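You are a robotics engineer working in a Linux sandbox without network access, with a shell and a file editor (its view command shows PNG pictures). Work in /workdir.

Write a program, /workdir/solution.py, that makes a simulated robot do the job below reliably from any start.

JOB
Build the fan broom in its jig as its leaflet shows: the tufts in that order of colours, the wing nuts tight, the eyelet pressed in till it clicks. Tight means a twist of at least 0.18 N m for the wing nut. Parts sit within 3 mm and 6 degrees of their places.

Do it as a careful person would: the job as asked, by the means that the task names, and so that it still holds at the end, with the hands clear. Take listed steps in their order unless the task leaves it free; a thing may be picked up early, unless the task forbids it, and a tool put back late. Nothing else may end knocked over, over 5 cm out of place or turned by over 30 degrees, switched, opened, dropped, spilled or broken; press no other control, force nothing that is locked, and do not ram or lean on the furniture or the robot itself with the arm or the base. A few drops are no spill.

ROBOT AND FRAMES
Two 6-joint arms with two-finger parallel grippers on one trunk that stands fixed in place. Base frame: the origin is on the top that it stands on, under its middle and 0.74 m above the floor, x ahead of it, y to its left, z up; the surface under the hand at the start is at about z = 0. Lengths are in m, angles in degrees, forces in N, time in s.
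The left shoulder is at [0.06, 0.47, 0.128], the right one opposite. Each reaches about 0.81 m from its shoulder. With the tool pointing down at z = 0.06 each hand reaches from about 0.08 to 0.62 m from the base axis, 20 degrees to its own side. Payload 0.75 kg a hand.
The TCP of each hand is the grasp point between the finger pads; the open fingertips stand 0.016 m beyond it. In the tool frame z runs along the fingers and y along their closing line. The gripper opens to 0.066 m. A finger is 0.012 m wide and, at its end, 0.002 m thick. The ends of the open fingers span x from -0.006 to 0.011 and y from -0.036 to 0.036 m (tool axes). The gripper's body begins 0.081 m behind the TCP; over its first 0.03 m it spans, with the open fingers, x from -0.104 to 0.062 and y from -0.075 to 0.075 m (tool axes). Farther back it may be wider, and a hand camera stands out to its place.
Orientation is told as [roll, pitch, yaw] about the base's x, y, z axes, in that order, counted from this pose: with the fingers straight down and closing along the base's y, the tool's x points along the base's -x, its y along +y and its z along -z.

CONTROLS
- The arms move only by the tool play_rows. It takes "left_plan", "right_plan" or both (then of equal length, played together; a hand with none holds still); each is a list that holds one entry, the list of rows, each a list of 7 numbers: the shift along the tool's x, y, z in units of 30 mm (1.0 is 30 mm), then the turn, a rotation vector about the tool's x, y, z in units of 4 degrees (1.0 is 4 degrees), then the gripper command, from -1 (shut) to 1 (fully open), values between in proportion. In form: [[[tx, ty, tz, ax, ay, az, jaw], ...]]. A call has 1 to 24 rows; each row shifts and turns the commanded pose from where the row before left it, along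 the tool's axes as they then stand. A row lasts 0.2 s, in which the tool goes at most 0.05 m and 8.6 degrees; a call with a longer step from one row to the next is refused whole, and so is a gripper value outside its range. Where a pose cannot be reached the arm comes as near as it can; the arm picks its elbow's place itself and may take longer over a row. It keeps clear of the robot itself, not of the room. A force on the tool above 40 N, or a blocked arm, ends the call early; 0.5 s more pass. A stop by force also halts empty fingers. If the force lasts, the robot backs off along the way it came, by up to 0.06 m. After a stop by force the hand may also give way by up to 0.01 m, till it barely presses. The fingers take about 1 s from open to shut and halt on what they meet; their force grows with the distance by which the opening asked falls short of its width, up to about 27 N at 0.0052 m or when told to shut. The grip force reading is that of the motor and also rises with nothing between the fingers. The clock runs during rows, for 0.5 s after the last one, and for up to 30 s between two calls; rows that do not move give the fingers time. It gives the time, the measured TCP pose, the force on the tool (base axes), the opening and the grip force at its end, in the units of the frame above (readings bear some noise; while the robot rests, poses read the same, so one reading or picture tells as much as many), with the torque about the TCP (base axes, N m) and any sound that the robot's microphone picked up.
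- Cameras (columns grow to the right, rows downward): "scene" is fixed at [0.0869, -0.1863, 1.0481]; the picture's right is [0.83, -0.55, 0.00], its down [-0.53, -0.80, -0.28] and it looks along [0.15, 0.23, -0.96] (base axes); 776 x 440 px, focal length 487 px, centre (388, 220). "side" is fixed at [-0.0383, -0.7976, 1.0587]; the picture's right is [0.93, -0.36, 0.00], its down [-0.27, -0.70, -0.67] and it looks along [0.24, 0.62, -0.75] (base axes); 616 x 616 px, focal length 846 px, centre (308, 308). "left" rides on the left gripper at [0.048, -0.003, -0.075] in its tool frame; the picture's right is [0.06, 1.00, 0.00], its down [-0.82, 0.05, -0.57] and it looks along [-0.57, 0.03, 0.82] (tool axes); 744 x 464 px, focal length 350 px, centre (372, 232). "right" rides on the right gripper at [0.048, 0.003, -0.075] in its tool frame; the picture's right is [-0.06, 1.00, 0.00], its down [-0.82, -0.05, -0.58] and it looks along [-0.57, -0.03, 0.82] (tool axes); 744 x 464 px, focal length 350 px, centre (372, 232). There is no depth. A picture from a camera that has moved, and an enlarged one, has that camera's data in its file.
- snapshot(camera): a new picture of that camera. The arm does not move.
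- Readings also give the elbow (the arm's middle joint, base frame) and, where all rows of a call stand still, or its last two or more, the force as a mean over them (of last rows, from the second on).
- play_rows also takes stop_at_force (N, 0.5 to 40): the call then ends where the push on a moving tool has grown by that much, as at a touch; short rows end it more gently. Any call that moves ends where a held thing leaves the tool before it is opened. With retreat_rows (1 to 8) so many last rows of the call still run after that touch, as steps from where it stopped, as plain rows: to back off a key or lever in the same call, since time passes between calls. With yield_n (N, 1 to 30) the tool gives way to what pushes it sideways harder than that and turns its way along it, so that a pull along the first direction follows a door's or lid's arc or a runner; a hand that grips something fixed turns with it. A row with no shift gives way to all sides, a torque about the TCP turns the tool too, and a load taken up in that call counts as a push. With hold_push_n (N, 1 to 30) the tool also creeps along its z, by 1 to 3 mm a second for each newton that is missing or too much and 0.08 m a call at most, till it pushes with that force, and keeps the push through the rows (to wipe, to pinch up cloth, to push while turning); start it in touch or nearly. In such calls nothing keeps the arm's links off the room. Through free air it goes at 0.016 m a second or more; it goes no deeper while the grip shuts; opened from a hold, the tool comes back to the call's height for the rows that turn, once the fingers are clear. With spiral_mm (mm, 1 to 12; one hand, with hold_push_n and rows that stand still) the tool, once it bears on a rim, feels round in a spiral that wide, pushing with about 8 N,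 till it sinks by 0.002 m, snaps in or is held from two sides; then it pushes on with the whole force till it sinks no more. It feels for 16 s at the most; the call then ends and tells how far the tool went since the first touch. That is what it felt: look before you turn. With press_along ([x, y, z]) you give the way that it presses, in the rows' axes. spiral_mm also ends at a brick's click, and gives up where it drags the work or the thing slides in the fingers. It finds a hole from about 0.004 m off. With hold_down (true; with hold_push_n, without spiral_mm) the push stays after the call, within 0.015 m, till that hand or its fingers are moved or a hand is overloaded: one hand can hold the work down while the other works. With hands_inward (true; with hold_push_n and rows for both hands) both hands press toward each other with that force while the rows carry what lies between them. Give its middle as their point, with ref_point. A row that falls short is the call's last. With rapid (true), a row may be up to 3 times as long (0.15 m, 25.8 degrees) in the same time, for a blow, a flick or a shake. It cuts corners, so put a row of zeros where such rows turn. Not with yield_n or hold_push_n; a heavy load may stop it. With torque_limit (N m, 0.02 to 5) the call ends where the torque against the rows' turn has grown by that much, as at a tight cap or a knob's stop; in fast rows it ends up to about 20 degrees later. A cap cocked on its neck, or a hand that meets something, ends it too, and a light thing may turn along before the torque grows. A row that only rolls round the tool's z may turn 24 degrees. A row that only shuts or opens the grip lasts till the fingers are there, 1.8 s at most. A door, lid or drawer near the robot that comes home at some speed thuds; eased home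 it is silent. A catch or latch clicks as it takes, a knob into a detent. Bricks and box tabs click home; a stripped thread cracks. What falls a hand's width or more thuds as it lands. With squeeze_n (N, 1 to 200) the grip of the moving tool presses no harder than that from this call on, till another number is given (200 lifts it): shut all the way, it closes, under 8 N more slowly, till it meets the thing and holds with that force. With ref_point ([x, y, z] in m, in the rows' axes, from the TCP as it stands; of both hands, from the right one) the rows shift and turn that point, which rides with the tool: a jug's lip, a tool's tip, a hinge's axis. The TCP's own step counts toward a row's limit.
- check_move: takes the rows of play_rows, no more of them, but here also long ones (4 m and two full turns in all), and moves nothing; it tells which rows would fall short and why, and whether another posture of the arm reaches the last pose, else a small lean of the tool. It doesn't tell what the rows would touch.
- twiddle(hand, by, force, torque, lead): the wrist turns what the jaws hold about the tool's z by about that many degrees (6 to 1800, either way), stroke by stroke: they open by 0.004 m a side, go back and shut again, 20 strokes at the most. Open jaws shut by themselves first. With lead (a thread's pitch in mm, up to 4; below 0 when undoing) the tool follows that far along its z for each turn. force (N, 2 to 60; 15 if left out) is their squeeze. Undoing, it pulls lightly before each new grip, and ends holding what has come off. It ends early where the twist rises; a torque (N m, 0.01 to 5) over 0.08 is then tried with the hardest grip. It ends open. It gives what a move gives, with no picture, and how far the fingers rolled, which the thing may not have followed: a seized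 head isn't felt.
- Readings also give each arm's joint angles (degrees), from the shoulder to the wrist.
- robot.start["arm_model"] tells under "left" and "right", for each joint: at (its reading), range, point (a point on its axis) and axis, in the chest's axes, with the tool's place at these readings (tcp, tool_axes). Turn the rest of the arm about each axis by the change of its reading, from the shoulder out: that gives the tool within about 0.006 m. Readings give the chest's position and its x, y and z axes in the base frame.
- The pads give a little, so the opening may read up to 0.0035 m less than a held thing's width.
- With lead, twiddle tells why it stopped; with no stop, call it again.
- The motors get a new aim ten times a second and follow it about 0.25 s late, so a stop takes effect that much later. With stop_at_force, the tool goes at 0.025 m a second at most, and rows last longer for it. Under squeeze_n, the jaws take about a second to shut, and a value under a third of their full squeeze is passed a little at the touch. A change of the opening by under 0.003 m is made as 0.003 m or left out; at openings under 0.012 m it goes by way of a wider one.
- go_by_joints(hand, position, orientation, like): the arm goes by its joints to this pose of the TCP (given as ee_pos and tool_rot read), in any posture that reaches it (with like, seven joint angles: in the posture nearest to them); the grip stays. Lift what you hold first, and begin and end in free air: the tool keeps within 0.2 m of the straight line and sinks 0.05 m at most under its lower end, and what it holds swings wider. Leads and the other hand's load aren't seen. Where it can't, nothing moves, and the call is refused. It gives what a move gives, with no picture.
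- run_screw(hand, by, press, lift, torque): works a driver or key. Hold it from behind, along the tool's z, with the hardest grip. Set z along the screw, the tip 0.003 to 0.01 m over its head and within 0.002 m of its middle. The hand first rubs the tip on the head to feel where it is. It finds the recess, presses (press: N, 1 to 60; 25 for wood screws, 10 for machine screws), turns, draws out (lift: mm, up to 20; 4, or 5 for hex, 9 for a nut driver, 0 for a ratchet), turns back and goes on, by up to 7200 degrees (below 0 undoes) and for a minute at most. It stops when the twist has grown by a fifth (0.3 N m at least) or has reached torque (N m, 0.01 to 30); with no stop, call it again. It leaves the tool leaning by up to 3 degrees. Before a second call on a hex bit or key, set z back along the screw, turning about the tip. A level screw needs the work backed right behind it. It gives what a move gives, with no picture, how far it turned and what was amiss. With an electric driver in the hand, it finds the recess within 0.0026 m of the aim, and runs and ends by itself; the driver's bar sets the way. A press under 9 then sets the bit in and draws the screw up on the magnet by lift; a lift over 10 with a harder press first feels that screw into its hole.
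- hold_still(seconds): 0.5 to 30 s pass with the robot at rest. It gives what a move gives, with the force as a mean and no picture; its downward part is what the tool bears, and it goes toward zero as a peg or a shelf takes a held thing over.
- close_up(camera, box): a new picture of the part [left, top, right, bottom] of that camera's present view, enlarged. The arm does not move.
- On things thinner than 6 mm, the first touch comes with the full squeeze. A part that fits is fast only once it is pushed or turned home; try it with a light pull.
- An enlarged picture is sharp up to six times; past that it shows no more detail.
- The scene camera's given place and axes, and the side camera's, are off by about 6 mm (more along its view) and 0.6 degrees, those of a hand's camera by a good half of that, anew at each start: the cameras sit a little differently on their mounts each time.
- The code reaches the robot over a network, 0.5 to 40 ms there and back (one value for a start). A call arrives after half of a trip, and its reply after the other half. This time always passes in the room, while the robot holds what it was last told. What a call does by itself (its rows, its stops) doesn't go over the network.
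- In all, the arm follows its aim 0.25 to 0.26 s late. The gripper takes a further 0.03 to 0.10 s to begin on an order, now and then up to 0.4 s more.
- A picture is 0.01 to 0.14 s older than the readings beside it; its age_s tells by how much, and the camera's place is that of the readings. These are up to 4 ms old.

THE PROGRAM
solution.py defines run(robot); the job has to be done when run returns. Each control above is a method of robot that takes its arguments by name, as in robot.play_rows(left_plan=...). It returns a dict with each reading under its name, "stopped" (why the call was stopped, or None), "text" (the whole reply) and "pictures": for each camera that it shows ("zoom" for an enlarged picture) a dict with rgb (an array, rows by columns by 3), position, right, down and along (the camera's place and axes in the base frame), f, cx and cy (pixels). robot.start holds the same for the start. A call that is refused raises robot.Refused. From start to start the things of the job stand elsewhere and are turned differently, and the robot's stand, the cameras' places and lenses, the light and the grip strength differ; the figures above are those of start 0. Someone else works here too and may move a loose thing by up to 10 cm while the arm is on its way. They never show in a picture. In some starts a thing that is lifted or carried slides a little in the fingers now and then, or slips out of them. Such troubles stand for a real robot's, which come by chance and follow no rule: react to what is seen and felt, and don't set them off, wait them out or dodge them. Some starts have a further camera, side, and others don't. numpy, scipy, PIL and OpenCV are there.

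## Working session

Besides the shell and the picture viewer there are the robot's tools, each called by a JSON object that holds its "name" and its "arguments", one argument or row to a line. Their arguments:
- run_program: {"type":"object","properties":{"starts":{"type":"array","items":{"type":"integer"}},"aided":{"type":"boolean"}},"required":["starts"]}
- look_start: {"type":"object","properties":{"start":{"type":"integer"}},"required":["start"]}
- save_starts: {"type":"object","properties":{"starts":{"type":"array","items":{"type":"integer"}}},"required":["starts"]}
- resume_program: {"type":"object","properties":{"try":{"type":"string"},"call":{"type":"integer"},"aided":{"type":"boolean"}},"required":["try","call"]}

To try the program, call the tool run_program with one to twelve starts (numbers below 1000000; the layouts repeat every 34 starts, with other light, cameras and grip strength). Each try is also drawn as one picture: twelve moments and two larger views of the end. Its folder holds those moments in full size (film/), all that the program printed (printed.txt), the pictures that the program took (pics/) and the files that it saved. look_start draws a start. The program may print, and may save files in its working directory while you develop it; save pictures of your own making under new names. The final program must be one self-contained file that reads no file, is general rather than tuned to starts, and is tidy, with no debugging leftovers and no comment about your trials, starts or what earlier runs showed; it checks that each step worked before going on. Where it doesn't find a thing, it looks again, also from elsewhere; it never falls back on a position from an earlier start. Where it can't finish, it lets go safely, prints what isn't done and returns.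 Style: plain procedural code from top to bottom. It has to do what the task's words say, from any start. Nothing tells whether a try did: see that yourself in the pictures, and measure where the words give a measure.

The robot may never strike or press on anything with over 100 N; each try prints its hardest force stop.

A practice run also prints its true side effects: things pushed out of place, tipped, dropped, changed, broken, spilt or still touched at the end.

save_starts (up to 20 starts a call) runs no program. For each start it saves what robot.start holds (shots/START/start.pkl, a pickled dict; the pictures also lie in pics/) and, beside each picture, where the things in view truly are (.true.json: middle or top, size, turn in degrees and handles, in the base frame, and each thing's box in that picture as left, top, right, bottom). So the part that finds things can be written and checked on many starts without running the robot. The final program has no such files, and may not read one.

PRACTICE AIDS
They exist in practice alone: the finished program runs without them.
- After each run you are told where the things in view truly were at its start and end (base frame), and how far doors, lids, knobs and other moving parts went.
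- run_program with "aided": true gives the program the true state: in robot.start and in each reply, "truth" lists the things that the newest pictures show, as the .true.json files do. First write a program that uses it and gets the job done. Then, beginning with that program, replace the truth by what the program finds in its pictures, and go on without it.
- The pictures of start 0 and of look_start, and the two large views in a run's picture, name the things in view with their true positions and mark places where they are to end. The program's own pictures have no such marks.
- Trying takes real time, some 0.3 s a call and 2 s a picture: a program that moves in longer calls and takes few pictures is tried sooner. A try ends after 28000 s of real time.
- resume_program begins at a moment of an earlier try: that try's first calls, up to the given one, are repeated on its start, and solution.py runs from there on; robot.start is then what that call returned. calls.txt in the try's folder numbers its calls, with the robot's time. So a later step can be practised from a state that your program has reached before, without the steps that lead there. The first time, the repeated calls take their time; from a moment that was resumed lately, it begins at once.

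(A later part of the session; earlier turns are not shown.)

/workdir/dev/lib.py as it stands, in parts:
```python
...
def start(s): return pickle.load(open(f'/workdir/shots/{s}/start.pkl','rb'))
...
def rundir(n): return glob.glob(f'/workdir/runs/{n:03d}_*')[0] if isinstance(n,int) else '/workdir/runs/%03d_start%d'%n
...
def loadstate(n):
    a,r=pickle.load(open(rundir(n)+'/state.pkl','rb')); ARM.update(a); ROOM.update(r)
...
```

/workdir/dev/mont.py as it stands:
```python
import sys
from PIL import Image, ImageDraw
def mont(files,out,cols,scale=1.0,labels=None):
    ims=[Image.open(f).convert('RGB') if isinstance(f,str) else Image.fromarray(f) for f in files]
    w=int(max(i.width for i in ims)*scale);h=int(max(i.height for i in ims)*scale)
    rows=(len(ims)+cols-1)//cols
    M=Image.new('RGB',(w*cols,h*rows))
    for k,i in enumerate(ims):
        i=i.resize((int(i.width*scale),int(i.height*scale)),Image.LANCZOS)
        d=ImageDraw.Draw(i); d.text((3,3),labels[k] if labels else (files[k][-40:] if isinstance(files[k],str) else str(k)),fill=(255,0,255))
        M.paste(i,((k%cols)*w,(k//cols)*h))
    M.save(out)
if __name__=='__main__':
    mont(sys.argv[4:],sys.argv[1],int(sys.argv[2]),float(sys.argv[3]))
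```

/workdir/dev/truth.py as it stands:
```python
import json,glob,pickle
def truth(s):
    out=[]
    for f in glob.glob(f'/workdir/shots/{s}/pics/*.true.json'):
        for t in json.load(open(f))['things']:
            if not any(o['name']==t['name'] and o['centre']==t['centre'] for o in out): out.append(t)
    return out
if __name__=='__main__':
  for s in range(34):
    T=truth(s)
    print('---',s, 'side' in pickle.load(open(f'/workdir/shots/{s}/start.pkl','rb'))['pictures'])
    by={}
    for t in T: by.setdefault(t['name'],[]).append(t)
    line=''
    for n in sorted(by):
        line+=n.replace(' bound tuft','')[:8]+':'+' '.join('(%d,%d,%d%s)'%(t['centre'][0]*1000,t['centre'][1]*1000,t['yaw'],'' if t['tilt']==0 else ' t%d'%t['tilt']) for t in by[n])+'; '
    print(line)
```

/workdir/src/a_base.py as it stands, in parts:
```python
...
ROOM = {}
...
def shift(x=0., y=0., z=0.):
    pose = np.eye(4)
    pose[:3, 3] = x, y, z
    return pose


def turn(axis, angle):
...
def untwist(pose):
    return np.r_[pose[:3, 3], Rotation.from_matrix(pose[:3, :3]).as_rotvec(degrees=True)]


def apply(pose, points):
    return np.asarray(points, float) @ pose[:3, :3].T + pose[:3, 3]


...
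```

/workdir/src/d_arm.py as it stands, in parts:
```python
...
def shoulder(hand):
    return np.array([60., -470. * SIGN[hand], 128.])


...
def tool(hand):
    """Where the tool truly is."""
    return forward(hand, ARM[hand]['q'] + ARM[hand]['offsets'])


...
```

```bash
cd /workdir; cat > /tmp/id3.py <<'E'
exec(open('/workdir/dev/lib.py').read())
C=pickle.load(open(rundir((13,8))+'/calls.pkl','rb')); h='left'
q=C[-1][2][h][0]; print(q, C[-1][4]); loadstate((13,8)); print(ROOM['jig'][:3,3],untwist(ROOM['leaflet']))
F=shift(*shoulder(h))@turn('z',-q[0])@turn('y',q[1]); print(apply(F,[0,0,300]),apply(F,[60,0,300]),tool(h)[:3,3])
for s in range(34):
    st=start(s)
print(st['arm_model']['left'].keys() if isinstance(st['arm_model']['left'],dict) else st['arm_model']['left'])
E
python3 /tmp/id3.py; ls runs/013_start8/film
```

```text
[ 53.92 -22.54 138.09  -0.26  64.77 -36.46] stopped in row 15 (left hand): the arm was blocked (upper arm on something outside); the commanded pose is now the measured one
[ 343.35 -135.6     0.  ] [194.  82.   0.   0.   0.   0.]
[ -7.73 562.96 405.08] [ 24.91 518.17 428.08] [186.19 302.96  97.53]
dict_keys(['at', 'range', 'point', 'axis', 'slides', 'tcp', 'tool_axes'])
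00_0s.png
01_7s.png
02_12s.png
03_18s.png
04_23s.png
05_38s.png
06_47s.png
07_59s.png
08_67s.png
09_73s.png
10_83s.png
11_88s.png
```

```bash
cd /workdir; python3 dev/mont.py viz/a.png 2 1 runs/013_start8/film/11_88s.png start0/pics/000_scene.png; tail -3 runs/013_start8/calls.txt; python3 - <<'E'
exec(open('/workdir/dev/lib.py').read())
C=pickle.load(open(rundir((13,8))+'/calls.pkl','rb')); h='left'
print(C[-2][2][h][0],C[-1][2][h],)
E
```

```text
62 84.8 s play_rows
63 84.8 s close_up
64 88.4 s play_rows
[ 59.69  42.58  52.59  -0.38  85.88 -30.17] (array([ 53.92, -22.54, 138.09,  -0.26,  64.77, -36.46]), array([ 52.88, -34.95, 152.39,  -0.1 ,  60.43, -37.71]))
```

View /workdir/viz/a.png

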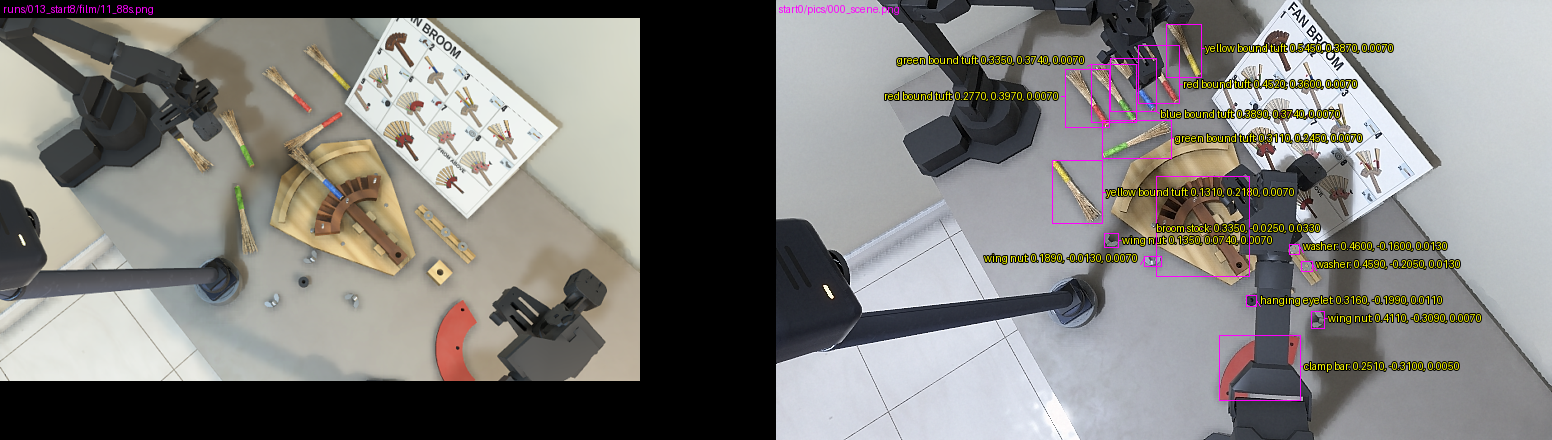

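```bash
cd /workdir; ls; wc -l src/*.py dev/*.py exp/*.py
```

```text
ck
dev
exp
pics
runs
shots
solution.py
src
start0
viz
   81 src/a_base.py
  102 src/b_models.py
  190 src/c_vision.py
  256 src/d_arm.py
  206 src/e_calib.py
   49 src/f_search.py
  158 src/g_handle.py
   39 dev/ba.py
   15 dev/build.py
   36 dev/exp_base.py
   17 dev/fit1.py
   12 dev/fit2.py
   27 dev/fit3.py
   60 dev/hook.py
   26 dev/kin.py
   39 dev/lib.py
   14 dev/mont.py
  122 dev/track0.py
   17 dev/truth.py
   22 dev/util.py
   30 exp/cal.py
   28 exp/data.py
   17 exp/ident.py
   39 exp/m1.py
 1602 total
```

```bash
cd /workdir; cat src/a_base.py src/b_models.py
```

```text
"""Builds the fan broom in its jig. Lengths are in mm, angles in degrees, poses are 4 x 4 matrices."""
import itertools

import cv2
import numpy as np
from numpy.linalg import inv, norm
from scipy.optimize import least_squares
from scipy.spatial import ConvexHull
from scipy.spatial.transform import Rotation

HANDS = ('left', 'right')
ARM = {hand: {} for hand in HANDS}
ROOM = {}


class Trouble(Exception):
    """A step that did not work."""


# ---------------------------------------------------------------- geometry

def shift(x=0., y=0., z=0.):
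    pose = np.eye(4)
    pose[:3, 3] = x, y, z
    return pose


def turn(axis, angle):
    i, j = {'x': (1, 2), 'y': (2, 0), 'z': (0, 1)}[axis]
    pose = np.eye(4)
    pose[i, i] = pose[j, j] = np.cos(np.radians(angle))
    pose[j, i] = np.sin(np.radians(angle))
    pose[i, j] = -pose[j, i]
    return pose


def twist(vector):
    """The pose for three shifts and a rotation vector."""
    pose = shift(*vector[:3])
    pose[:3, :3] = cv2.Rodrigues(np.radians(np.array(vector[3:], float)))[0]
    return pose


def untwist(pose):
    return np.r_[pose[:3, 3], Rotation.from_matrix(pose[:3, :3]).as_rotvec(degrees=True)]


def apply(pose, points):
    return np.asarray(points, float) @ pose[:3, :3].T + pose[:3, 3]


def flat(x, y, yaw, z=0.):
    return shift(x, y, z) @ turn('z', yaw)


def heading(pose):
    return np.degrees(np.arctan2(pose[1, 0], pose[0, 0]))


def lean(pose):
    return np.degrees(np.arccos(min(1., abs(pose[2, 2]))))


def wrap(angle, period=360.):
    return (angle + period / 2) % period - period / 2


def apart(first, second):
    return norm(first[:2, 3] - second[:2, 3])


def polar(radius, angle):
    """A point of the fan; the angle counts from its middle line."""
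    return radius * np.sin(np.radians(angle)), radius * np.cos(np.radians(angle))


def pointing(yaw, pitch=0., roll=0.):
    """The tool pointing down; a positive pitch leans it away from its camera."""
    return turn('z', yaw) @ turn('y', pitch) @ turn('x', roll) @ turn('y', 180)


# ---------------------------------------------------------------- shapes of the things

TABLE, WOOD, BROWN, RED, YELLOW, GREEN, BLUE, STRAW, STEEL, HUB, UNSURE = range(11)
TINTS = np.array([(0, 0, 0), (.17, .36, 0), (.38, .25, 0), (.72, .06, 0), (.07, .74, 0), (-.34, .6, 0), (-.35, -.47, 0),
                  (.11, .18, 0), (0, -.03, 0), (0, -.03, 0), (0, 0, 0)])
PLATE = [(35, -110), (125, 60), (163.25, 169.05), (64.7, 241.5)]
PLATE += [(-x, y) for x, y in PLATE[::-1]]
STUDS = [polar(112, 47.5), (0, 83), polar(112, -47.5)]
STUD_TOP, FAN_TOP, HANDLE_TOP = 55., 33.7, 30.
EYE_HOLE = (0, -85)
SLOT_PITCH = 12


def prism(outline, bottom, top):
    return np.array([(x, y, z) for z in (bottom, top) for x, y in outline], float)


def circle(radius, middle=(0, 0), corners=16):
    return np.array([polar(radius, angle) for angle in np.arange(corners) * 360 / corners]) + middle


def block(x0, x1, y0, y1, bottom, top):
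    return prism([(x0, y0), (x1, y0), (x1, y1), (x0, y1)], bottom, top)


def lathed(profile, middle=(0, 0), corners=16):
    """A round body from (radius, height) pairs."""
    return np.array([(x, y, z) for radius, z in profile for x, y in circle(radius, middle, corners)])


def arc(inner, outer, half, bottom, top, pieces):
    angles = np.linspace(-half, half, pieces + 1)
    return [prism([polar(inner, a), polar(outer, a), polar(outer, b), polar(inner, b)], bottom, top)
            for a, b in zip(angles, angles[1:])]


def make_model(solids, spacing):
    """Faces and evenly spaced edge points of a list of convex (corners, material) solids."""
    planes, points, tangents = [], [], []
    for corners, material in solids:
        hull = ConvexHull(corners)
        planes.append(hull.equations[np.unique(hull.equations.round(3) + 0., axis=0, return_index=True)[1]])
        for face, neighbours in enumerate(hull.neighbors if material != UNSURE else []):
            for k, other in enumerate(neighbours):
                if other > face and hull.equations[face, :3] @ hull.equations[other, :3] < .9999:
                    start, end = corners[np.delete(hull.simplices[face], k)]
                    count = max(1, round(norm(end - start) / spacing))
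                    points += [start + (end - start) * (i + .5) / count for i in range(count)]
                    tangents += [(end - start) / norm(end - start)] * count
    return dict(planes=np.vstack(planes).astype(np.float32), firsts=np.cumsum([0] + [len(p) for p in planes[:-1]]),
                materials=np.array([material for _, material in solids]), points=np.array(points),
                tangents=np.array(tangents), corners=np.vstack([corners for corners, _ in solids]))


def slot_wall(slot, side, radius):
    return apply(turn('z', -slot * SLOT_PITCH), [8 * side, np.sqrt(radius ** 2 - 64), 0])[:2]


def jig_solids():
    stock = arc(73, 95, 54, 12, FAN_TOP, 12) + arc(94, 130, 54, 12, 20, 12)
    stock += [block(-13, 13, -70, 76, 12, HANDLE_TOP), block(-15, 15, -100, -70, 12, HANDLE_TOP)]
    stock += [prism([slot_wall(k, 1, 94), slot_wall(k, 1, 129.7), slot_wall(k + 1, -1, 129.7),
                     slot_wall(k + 1, -1, 94)], 12, 30.6) for k in range(-3, 3)]
    wood = [prism(PLATE, 0, 12), block(-15, 15, -110, -100.5, 12, 23.4)] + arc(200, 215, 43, 12, 22, 10)
    steel = [lathed([(2.95, FAN_TOP), (2.95, STUD_TOP - 1.5), (2, STUD_TOP)], stud, 12) for stud in STUDS]
    for side in (-1, 1):
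        stock.append(prism([slot_wall(3 * side, side, 94), slot_wall(3 * side, side, 129.2), polar(130, 45 * side),
                            polar(130, 54 * side), polar(94, 54 * side)], 12, FAN_TOP))
        wood += [block(14 * side, 27 * side, y - 12.5, y + 12.5, 12, 23.4) for y in (22.5, -47.5)]
        steel += [prism(circle(4.3, (70 * side, 20), 12), 12, 13), prism(circle(4.3, (102.5 * side, 89.1), 12), 12, 24)]
    beside = [block(121, 129, -205, -35, 0, 12), block(113, 137, -205, -35, 0, 3), block(20, 60, -195, -155, 0, 22)]
    return [(s, material) for group, material in ((stock, BROWN), (wood, WOOD), (steel, STEEL), (beside, UNSURE)) for s in group]


def tuft_solids(colour):
    """A tuft along y, from its butt at the origin."""
    along_y = turn('x', -90)
    straw = np.vstack([lathed([(6.5, 75)], corners=8), lathed([(1, 170)], corners=8) * (19, 7, 1)])
    return [(apply(along_y, lathed([(5.5, .7), (6.9, 2), (6.9, 60)])), colour),
            (apply(along_y, lathed([(6, 60), (6.2, 75)])), STRAW), (apply(along_y, straw), UNSURE)]


def clamp_solids():
    holes = [prism(circle(3.75, stud), -.02, 9.02) for stud in STUDS]
    return [(s, RED) for s in arc(73, 129, 54, 0, 9, 24)] + [(s, TABLE) for s in holes]


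def washer_solids():
    return [(prism(circle(11, corners=32), 0, 2.5), STEEL), (prism(circle(3.6), -.02, 2.52), TABLE)]


def nut_solids():
    wing = np.array([(x, y, z) for x, z in ((5, 1), (8, 1), (16, 8), (18, 16), (15, 20), (9, 18), (5, 9)) for y in (-1.5, 1.5)])
    return [(wing, STEEL), (wing * (-1, 1, 1), STEEL), (prism(circle(6.75, corners=24), 0, 9), HUB),
            (prism(circle(3.3), -.02, 9.02), TABLE)]


def eyelet_solids():
    return [(prism(circle(11.5, corners=32), 9, 21), STEEL), (prism(circle(6), 0, 9), HUB),
            (prism(circle(4.1), 20, 21.02), TABLE)]
```

```bash
cd /workdir; cat src/c_vision.py
```

```text
# ---------------------------------------------------------------- pictures and edge fitting

def given_pose(raw):
    """The camera's pose as the robot tells it."""
    pose = shift(*np.array(raw['position']) * 1000)
    pose[:3, :3] = Rotation.from_matrix(np.array([raw['right'], raw['down'], raw['along']]).T).as_matrix()
    return pose


def picture(raw, pose):
    rgb = np.asarray(raw['rgb'], np.float32)
    tint = tint_of(rgb[::4, ::4]).reshape(-1, 2)
    plain = tint[(np.abs(tint).max(1) < .25) & (rgb[::4, ::4].min(2).ravel() > 60)]
    cast = np.median(plain, 0) if len(plain) > 500 else np.zeros(2)
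    rgb = rgb * np.exp([-cast[0], 0, cast[1]]).astype(np.float32)
    return dict(rgb=rgb, f=raw['f'], centre=np.array([raw['cx'], raw['cy']]), pose=pose,
                free=np.ones(rgb.shape[:2], np.uint8))


def tint_of(rgb):
    """Red against green and green against blue, which shade hardly changes."""
    return -np.diff(np.log(rgb + 12), axis=-1)


def project(pic, points, pose=np.eye(4)):
    seen = apply(inv(pic['pose']) @ pose, points)
    return pic['f'] * seen[..., :2] / np.maximum(seen[..., 2:], 1) + pic['centre'], seen[..., 2]


def sample(image, pixels, border=cv2.BORDER_REPLICATE):
    pixels = (pixels - .5).astype(np.float32)
    return cv2.remap(image, pixels[..., 0], pixels[..., 1], cv2.INTER_LINEAR, borderMode=border)


def in_view(pic, pixels):
    height, width = pic['free'].shape
    inside = (pixels > 3).all(-1) & (pixels < (width - 3, height - 3)).all(-1)
    u, v = np.moveaxis(np.where(inside[..., None], pixels, 0).astype(int), -1, 0)
    return inside & (pic['free'][v, u] > 0)


def top_view(pic, area, height, cell):
    """The level plane at this height over (x0, x1, y0, y1): colours, what is in view, and each cell's place."""
    x, y = np.meshgrid(np.arange(area[0], area[1], cell), np.arange(area[2], area[3], cell))
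    places = np.stack([x, y, np.full(x.shape, height)], -1)
    pixels, depth = project(pic, places)
    seen = in_view(pic, pixels) & (depth > 20)
    coarse = cell * pic['f'] / np.median(depth[seen]) if seen.any() else 1
    rgb = cv2.GaussianBlur(pic['rgb'], (0, 0), .4 * coarse) if coarse > 1.3 else pic['rgb']
    return sample(rgb, np.clip(pixels, -9, 9999)), seen, places


def first_hit(model, pic, pose, pixels):
    """Material, depth and surface normal of the model at these pixels."""
    camera = inv(pose) @ pic['pose']
    rays = np.c_[(pixels - pic['centre']) / pic['f'], np.ones(len(pixels))] @ camera[:3, :3].T
    gap = -(model['planes'][:, :3] @ camera[:3, 3] + model['planes'][:, 3]).astype(np.float32)
    slope = rays.astype(np.float32) @ model['planes'][:, :3].T
    depth = gap / np.where(slope == 0, 1e-9, slope)
    enter = np.maximum.reduceat(np.where(slope < 0, depth, -np.inf), model['firsts'], axis=1)
    leave = np.minimum.reduceat(np.where(slope >= 0, depth, np.inf), model['firsts'], axis=1)
    enter = np.where((enter < leave) & (enter > 0), enter, np.inf)
    nearest = enter.min(1)
    material = np.where(np.isfinite(nearest), model['materials'][enter.argmin(1)], TABLE)
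    face = model['planes'][(depth == nearest[:, None]).argmax(1), :3]
    return material, nearest, face * np.isin(material, (STEEL, HUB))[:, None]


def differ(first, second):
    """Whether two hits lie on other materials, or on either side of a crease in metal."""
    return (first[0] != second[0]) | (norm(first[2] - second[2], axis=1) > .8)


def outline(model, pic, pose):
    """The model's visible edge points, with their normals and steps of tint."""
    pixels, depth = project(pic, model['points'], pose)
    along = project(pic, model['points'] + .1 * model['tangents'], pose)[0] - pixels
    length = norm(along, axis=1)
    keep = np.flatnonzero((depth > 20) & in_view(pic, pixels) & (length * depth > .035 * pic['f']))
    normals = along[keep, ::-1] * (1, -1) / length[keep, None]
    if not len(keep):
        return np.zeros((0, 3)), normals, normals
    before, after = (first_hit(model, pic, pose, pixels[keep] + normals * s) for s in (-.05, .05))
    good = differ(before, after) & (before[0] != UNSURE) & (after[0] != UNSURE)
    good &= np.abs(np.minimum(before[1], after[1]) - depth[keep]) < 1.2
    for near, s in ((before, -2.5), (after, 2.5)):
        if good.any():
            good[good] = ~differ([a[good] for a in near], first_hit(model, pic, pose, (pixels[keep] + normals * s)[good]))
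    return model['points'][keep[good]], normals[good], (TINTS[after[0]] - TINTS[before[0]])[good]


def find_edges(pic, pixels, normals, steps, reach):
    """How far along each normal the picture has its edge, and whether it has one."""
    offsets = np.arange(-reach - 4, reach + 4.1, .5)
    line = pixels[:, None] + normals[:, None] * offsets[:, None]
    across = (normals[:, ::-1] * (1, -1))[:, None]
    profile = np.mean([sample(pic['rgb'], line + across * s) for s in (-1.5, -.5, .5, 1.5)], 0)
    slope = np.pad(norm(profile[:, 2:] - profile[:, :-2], axis=2), ((0, 0), (1, 1)))
    size = norm(steps, axis=1)
    colours = np.dstack([tint_of(profile), np.log(profile[..., 1] + 12)])
    summed = np.cumsum((colours * (steps / np.maximum(size, .01)[:, None] ** 2)[:, None]).sum(2), 1)
    j = np.arange(8, len(offsets) - 8)
    tinted = np.minimum((summed[:, j + 6] - summed[:, j + 1] - summed[:, j - 2] + summed[:, j - 7]) / 5, 1)
    plain = slope[:, j] / (slope[:, j] + 12)
    strength = np.where((size > .1)[:, None], tinted, plain)
    best = (strength * np.exp(-.5 * (offsets[j] / (.9 * reach)) ** 2)).argmax(1)
    rows = np.arange(len(best))[:, None]
    found = strength[rows[:, 0], best] > .3
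    peak = j[best] - 3 + slope[rows, j[best, None] + np.arange(-3, 4)].argmax(1)
    weights = slope[rows, peak[:, None] + np.arange(-2, 3)] ** 2
    return offsets[peak] + .5 * weights @ np.arange(-2, 3) / (weights.sum(1) + 1e-6), found


def fit_model(model, pics, guess, doubt, reaches, frame=None, edges=outline):
    """Move the model onto the pictures' edges, held to the guess by its doubt along and about the frame's axes.

    Gives the pose, the share of the outline that fits, the number of fitting points and the spread left.
    """
    frame = guess if frame is None else frame
    move, doubt, rest = np.zeros(6), np.array(doubt, float), inv(frame) @ guess
    for reach in reaches:
        pose, marks, expected = frame @ twist(move) @ rest, [], 0
        for pic in pics:
            points, normals, steps = edges(model, pic, pose)
            expected += len(points)
            if len(points):
                pixels = project(pic, points, pose)[0]
                offsets, found = find_edges(pic, pixels, normals, steps, reach)
                marks.append((pic, points[found], normals[found], (pixels + normals * offsets[:, None])[found]))

        def misfit(vector):
            return np.concatenate([((project(pic, points, frame @ twist(vector) @ rest)[0] - aims) * normals).sum(1)
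                                   for pic, points, normals, aims in marks])

        if sum(len(mark[1]) for mark in marks) < 8:
            return guess, 0., 0, doubt
        for k in range(6):
            error = misfit(move)
            slopes = np.array([(misfit(move + e * 1e-3) - error) * 1e3 for e in np.eye(6)]).T
            scale = max(.5, reach / 2 * .6 ** k)
            weights = 1 / (1 + (error / scale) ** 2) / (2 * scale) ** 2
            stiffness = slopes.T @ (slopes * weights[:, None]) + np.diag(doubt ** -2)
            move = move - np.linalg.solve(stiffness, slopes.T @ (weights * error) + move / doubt ** 2)
    fitting = int((np.abs(misfit(move)) < 1.).sum())
    return frame @ twist(move) @ rest, fitting / expected, fitting, np.sqrt(np.diag(inv(stiffness)))


def best_matches(layers, stencil, yaws):
    """For each cell, the best correlation of the layers with the stencil of each yaw, and that yaw."""
    best, best_yaw = np.full(layers[0].shape, -np.inf, np.float32), np.zeros(layers[0].shape)
    for yaw in yaws:
        score = sum(cv2.filter2D(np.float32(layer), -1, np.float32(kernel), borderType=cv2.BORDER_CONSTANT)
                    for layer, kernel in zip(layers, stencil(yaw)))
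        best_yaw[score > best] = yaw
        best = np.maximum(best, score)
    return best, best_yaw


def paint(solids, pose, radius, cell):
    """The footprint of convex solids in a square of cells about the origin."""
    half = int(radius / cell)
    image = np.zeros((2 * half + 1, 2 * half + 1), np.uint8)
    for corners in solids:
        cells = (apply(pose, corners)[:, :2] / cell + half) * 16
        cv2.fillConvexPoly(image, cv2.convexHull(cells.round().astype(np.int32)), 1, shift=4)
    return image.astype(np.float32)


def likeness(rgb, material, width=.11):
    return np.exp(-.5 * (norm(tint_of(rgb) - TINTS[material, :2], axis=-1) / width) ** 2)


def spot_jig(pic, area, yaws):
    """The jig's rough pose from its two wood colours, and how much of it matches."""
    rgb, seen, places = top_view(pic, area, 20, 4)
    wood, brown = likeness(rgb, WOOD) * seen, likeness(rgb, BROWN) * seen
    stock = [corners for corners, material in jig_solids() if material == BROWN]
    plate = [prism(PLATE, 0, 1)]

    def stencil(yaw):
        pose = turn('z', yaw) @ shift(0, -80)
        inner, whole = paint(stock, pose, 230, 4), paint(plate, pose, 230, 4)
        around = cv2.dilate(whole, np.ones((13, 13))) - whole
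        return (whole - 3 * inner - around) / whole.sum(), (3 * inner - .5 * whole - .5 * around) / whole.sum()

    score, yaw = best_matches((wood, brown), stencil, yaws)
    cell = np.unravel_index(score.argmax(), score.shape)
    return flat(*places[cell][:2], yaw[cell]) @ shift(0, -80), score[cell]
```

```bash
cd /workdir; cat src/d_arm.py
```

```text
# ---------------------------------------------------------------- the arms

SIGN = {'left': -1, 'right': 1}
JOINT_LOW = np.array([-170, -95, 17, -150, 12, -172])
JOINT_HIGH = np.array([170, 66, 160, 150, 121, 172])
SAG = np.array([0, -1., -.55, 0, 0, 0])
FRICTION = np.array([.12, .7, .35, .15, .2, .25])
FINE = np.array([.025, .03, .08, .1, .1, .3])
FULL_OPEN = 66.
TIP = np.array([3.7, 0, 15.2])
BODY = np.array([(0, y, -100, 22) for y in (-55, -28, 0, 28, 55)] + [(0, 0, z, 35) for z in (-130, -165, -200)]
                + [(50, 0, -78, 14), (30, 0, -88, 12), (-80, 0, -108, 27), (-50, 0, -120, 18)])
FINGER_TIP = block(-1.26, 8.75, -.1, 1.58, 15.22, 15.22)[:4]
FINGER_NECK = block(-14, 15.7, 3.46, 17.34, -20, -20)[:4]
FINGER_ROOT = block(-23, 20, 5, 33, -62, -27)
FINGER = np.vstack([FINGER_TIP + (FINGER_NECK - FINGER_TIP) * share for share in (0, .12, .25, .45, .7, 1)] + [FINGER_ROOT])
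FINGER = np.vstack([FINGER, (FINGER[::2] + FINGER[1::2]) / 2])


def shoulder(hand):
    return np.array([60., -470. * SIGN[hand], 128.])


def links(hand, q):
    """Poses of the elbow, the wrist and the tool at these joint angles."""
    s = SIGN[hand]
    elbow = shift(*shoulder(hand)) @ turn('z', s * q[0]) @ turn('y', q[1]) @ shift(60, 0, 300)
    wrist = elbow @ turn('y', q[2]) @ shift(z=300)
    return elbow, wrist, wrist @ turn('z', s * q[3]) @ turn('y', q[4]) @ turn('z', s * q[5]) @ shift(z=199.7)


def forward(hand, q):
    return links(hand, q)[2]


def inverse(hand, pose):
    s, wrist = SIGN[hand], apply(pose, [0, 0, -199.7]) - shoulder(hand)
    reach, upper = norm(wrist), np.hypot(60, 300)
    bearing, drop = np.degrees([np.arctan2(wrist[1], wrist[0]), np.arccos(wrist[2] / reach)])
    at_shoulder, at_wrist = (np.degrees(np.arccos(np.clip((a * a + reach * reach - b * b) / (2 * a * reach), -1, 1)))
                             for a, b in ((upper, 300), (300, upper)))
    q1 = drop - at_shoulder - np.degrees(np.arctan2(60, 300))
    rest = (turn('z', bearing) @ turn('y', drop + at_wrist)).T @ pose
    return np.array([s * bearing, q1, drop + at_wrist - q1, s * np.degrees(np.arctan2(rest[1, 2], rest[0, 2])),
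                     np.degrees(np.arccos(np.clip(rest[2, 2], -1, 1))), s * np.degrees(np.arctan2(rest[2, 1], -rest[2, 0]))])


def tool(hand):
    """Where the tool truly is."""
    return forward(hand, ARM[hand]['q'] + ARM[hand]['offsets'])


def joints_for(hand, pose):
    """The joint readings at which the tool truly has this pose, or None if it is out of reach."""
    true = inverse(hand, pose)
    q = true - ARM[hand]['offsets']
    return q if min(true[2], q[2]) > JOINT_LOW[2] and (q > JOINT_LOW).all() and (q < JOINT_HIGH).all() else None


def read_pose(reply, hand):
    pose = shift(*np.array(reply[hand + '_ee_pos']) * 1000)
    pose[:3, :3] = Rotation.from_euler('xyz', reply[hand + '_tool_rot'], degrees=True).as_matrix()
    return pose @ turn('y', 180)


def call(control, **arguments):
    """One call of the robot; its readings are noted."""
    robot = ROOM['robot']
    try:
        reply = getattr(robot, control)(**arguments)
    except robot.Refused as refusal:
        raise Trouble(f'{control} was refused: {refusal}')
    for hand in HANDS:
        if hand + '_ee_pos' in reply:
            ARM[hand].update(q=inverse(hand, read_pose(reply, hand)), width=reply[hand + '_gripper_width'] * 1000)
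    return reply


def play(hand, poses, pace=45., **options):
    """Send the arm through these commanded poses; gives the last reply."""
    arm, rows = ARM[hand], []
    for pose in poses:
        step = untwist(inv(arm['sent']) @ pose)
        count = int(max(1, np.ceil(norm(step[:3]) / pace), np.ceil(norm(step[3:]) / 8.4)))
        for k in range(count):
            along = apply(twist([0, 0, 0, *(-step[3:] * k / count)]), step[:3])
            rows.append([*map(float, along / count / 30), *map(float, step[3:] / count / 4), arm['jaw'] / 33 - 1])
        arm['sent'] = pose
    for first in range(0, len(rows), 24):
        reply = call('play_rows', **{hand + '_plan': [rows[first:first + 24]]}, **options)
        if reply['stopped']:
            arm['sent'] = forward(hand, arm['q'])
            break
    return reply


def resync(hand):
    """Tell the arm its commanded pose outright, so that rows count from a known one."""
    pose = forward(hand, ARM[hand]['q'] + SAG)
    angles = Rotation.from_matrix((pose @ turn('y', 180))[:3, :3]).as_euler('xyz', degrees=True)
    call('go_by_joints', hand=hand, position=(pose[:3, 3] / 1000).tolist(), orientation=angles.tolist())
    ARM[hand]['sent'] = pose


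def glide(hand, path, pace=45., urge=1., **options):
    """Run through joint angles, leading each joint by its sag and its friction."""
    poses, last = [], ARM[hand]['q']
    for q in path:
        poses.append(forward(hand, q + SAG + urge * FRICTION * np.clip((q - last) / FINE, -1, 1)))
        last = q
    return play(hand, poses, pace, **options)


def between(hand, start, end, pace=45.):
    """Joint angles from start to end, about a row apart."""
    poses = [forward(hand, start + (end - start) * share) for share in np.linspace(0, 1, 7)]
    steps = np.array([untwist(inv(a) @ b) for a, b in zip(poses, poses[1:])])
    count = int(6 * max(norm(steps[:, :3], axis=1).max() / pace, norm(steps[:, 3:], axis=1).max() / 8.4) * 1.1) + 1
    return [start + (end - start) * (k + 1) / count for k in range(count)]


def straight(hand, start, goal, pace):
    """Joint angles along the straight way between two true poses, or None if some are out of reach."""
    step = untwist(inv(start) @ goal)
    count = int(max(norm(step[:3]) / pace, norm(step[3:]) / 7)) + 1
    path = [joints_for(hand, start @ twist(step * (k + 1) / count)) for k in range(count)]
    return None if any(q is None for q in path) else path


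def slide(hand, goal, pace=20., **options):
    path = straight(hand, tool(hand), goal, pace)
    if path is None:
        raise Trouble('a pose is out of reach')
    return glide(hand, path, **options)


def settle(hand, goal, tolerance, tries=8):
    """Nudge the joints till the fingertips are at the goal."""
    aim, urge = joints_for(hand, goal), np.ones(6)
    for _ in range(tries if aim is not None else 0):
        miss = apply(tool(hand), TIP) - apply(goal, TIP)
        if norm(miss[:2]) < tolerance and abs(miss[2]) < tolerance + .3:
            return True
        before = ARM[hand]['q']
        glide(hand, [aim], urge=urge)
        stuck = np.abs(ARM[hand]['q'] - before) < .3 * np.abs(aim - before) - FINE / 2
        urge = np.where(stuck, np.minimum(urge + .3, 2.2), 1)
    return False


def jaws(hand, width, **options):
    ARM[hand]['jaw'] = float(width)
    return play(hand, [ARM[hand]['sent']], **options)


def faces(corners):
    return np.unique(ConvexHull(corners).equations.round(4), axis=0)


def distance(solids, points):
    """About how far each point is from the nearest of some convex solids, given by their faces."""
    planes, firsts = np.vstack(solids), np.cumsum([0] + [len(solid) for solid in solids[:-1]])
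    return np.maximum.reduceat(points @ planes[:, :3].T + planes[:, 3], firsts, axis=1).min(1)


def finger_points(width):
    side = np.c_[FINGER + (0, width / 2, 0), np.zeros(len(FINGER))]
    return np.vstack([side, side * (1, -1, 1, 1)])


def clearance(hand, q, solids, points):
    """The least room between the solids and the arm with these (x, y, z, radius) points on its tool."""
    elbow, wrist, pose = links(hand, q + ARM[hand]['offsets'])
    forearm = np.linspace(elbow[:3, 3], wrist[:3, 3], 6)
    return (distance(solids, np.vstack([apply(pose, points[:, :3]), forearm])) - np.r_[points[:, 3], [30] * 6]).min()


def bulk(hand):
    """The gripper and what it holds, as points on the tool."""
    return np.vstack([BODY, finger_points(max(ARM[hand]['jaw'], ARM[hand]['width'])), ARM[hand]['load']])


def raised(hand, pose):
    """Joint angles straight up from the pose, and inward where the reach ends, till all is above the work."""
    points, path = bulk(hand), []
    inward = np.r_[shoulder(hand)[:2] - pose[:2, 3], 0] / norm(shoulder(hand)[:2] - pose[:2, 3])
    while (distance(ROOM['low'], apply(pose, points[:, :3])) - points[:, 3]).min() < 22 and len(path) < 12:
        for way in (0, 6, 12, 20):
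            higher = shift(*(inward * way + (0, 0, 15))) @ pose
            if joints_for(hand, higher) is not None:
                path.append(joints_for(hand, higher))
                break
        else:
            break
        pose = higher
    return path


def tucked(hand, q):
    """The arm drawn in at the same bearing and wrist roll."""
    return np.array([q[0], -18., 104., 0., 94., q[5]])


def travel(hand, goal, pace=45.):
    """Go up, over and down to a true pose, by the first route that keeps clear of the room."""
    start, end = ARM[hand]['q'], joints_for(hand, goal)
    if end is None:
        raise Trouble('a pose is out of reach')
    up, down = [start] + raised(hand, tool(hand)), raised(hand, goal)[::-1] + [end]
    other = HANDS[hand == 'left']
    solids = ROOM['tall'] + ROOM['low'] + [faces(arm_hull(other))]
    routes = []
    for via in ([], [tucked(hand, up[-1])], [tucked(hand, down[0])], [tucked(hand, up[-1]), tucked(hand, down[0])]):
        stops = [up[-1]] + via + [down[0]]
        route = [q for a, b in zip(stops, stops[1:]) for q in between(hand, a, b, pace)]
        room = [clearance(hand, q, solids, bulk(hand)) for q in [up[-1]] + route]
        routes.append((min(room) - min(room[0], room[-1], 18), route))
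        if routes[-1][0] > -3:
            break
    reply = glide(hand, up[1:] + max(routes, key=lambda r: r[0])[1] + down[1:])
    if reply['stopped']:
        raise Trouble(f'the {hand} arm was stopped: {reply["stopped"]}')


def arm_hull(hand):
    elbow, wrist, pose = links(hand, ARM[hand]['q'])
    spine = np.vstack([shoulder(hand), elbow[:3, 3], wrist[:3, 3], apply(pose, bulk(hand)[:, :3])])
    return (spine[:, None] + 30 * np.vstack([np.eye(3), -np.eye(3)])).reshape(-1, 3)


def park(hand):
    """Draw the arm in at its own side of the table."""
    rest = tucked(hand, np.array([0., 0, 0, 0, 0, 0]))
    if np.abs(ARM[hand]['q'] - rest).max() > 8:
        travel(hand, forward(hand, rest + ARM[hand]['offsets']))


def lay_out_room():
    """The fixed things as convex solids: the tall ones, and what lies low on the table."""
    jig, leaflet = ROOM['jig'], ROOM['jig'] @ ROOM['leaflet']
    mast = [lathed([(50, 0), (50, 45)]), lathed([(34, 0), (34, 95)]),
            np.vstack([lathed([(20, 90)]), lathed([(30, 700)], (-100, 0))])]
    bases = [lathed([(r, 0), (r, z)], shoulder(hand)[:2], 8) for hand in HANDS for r, z in ((108, 15), (70, 150))]
    stand = [(x, y, z) for y in (-212, 212) for x, z in ((-2, 0), (-2, 8), (150, 270), (195, 0))]
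    walls = [block(-500, 1500, 635, 900, -10, 900), apply(leaflet, block(200, 400, -1000, 1000, -10, 900))]
    ROOM['tall'] = [faces(solid) for solid in mast + bases + walls + [apply(leaflet, stand)]]
    ROOM['fittings'] = [faces(apply(jig, corners)) for corners, _ in jig_solids()]
    ROOM['low'] = [faces(block(-900, 1500, -1500, 1500, -100, 25)), faces(apply(jig, prism(PLATE, 0, 42))),
                   faces(apply(jig, block(-108, 108, 45, 130, 0, 66)))]


def take_turn(hand):
    """Only one arm is out over the table at a time."""
    park(HANDS[hand == 'left'])
```

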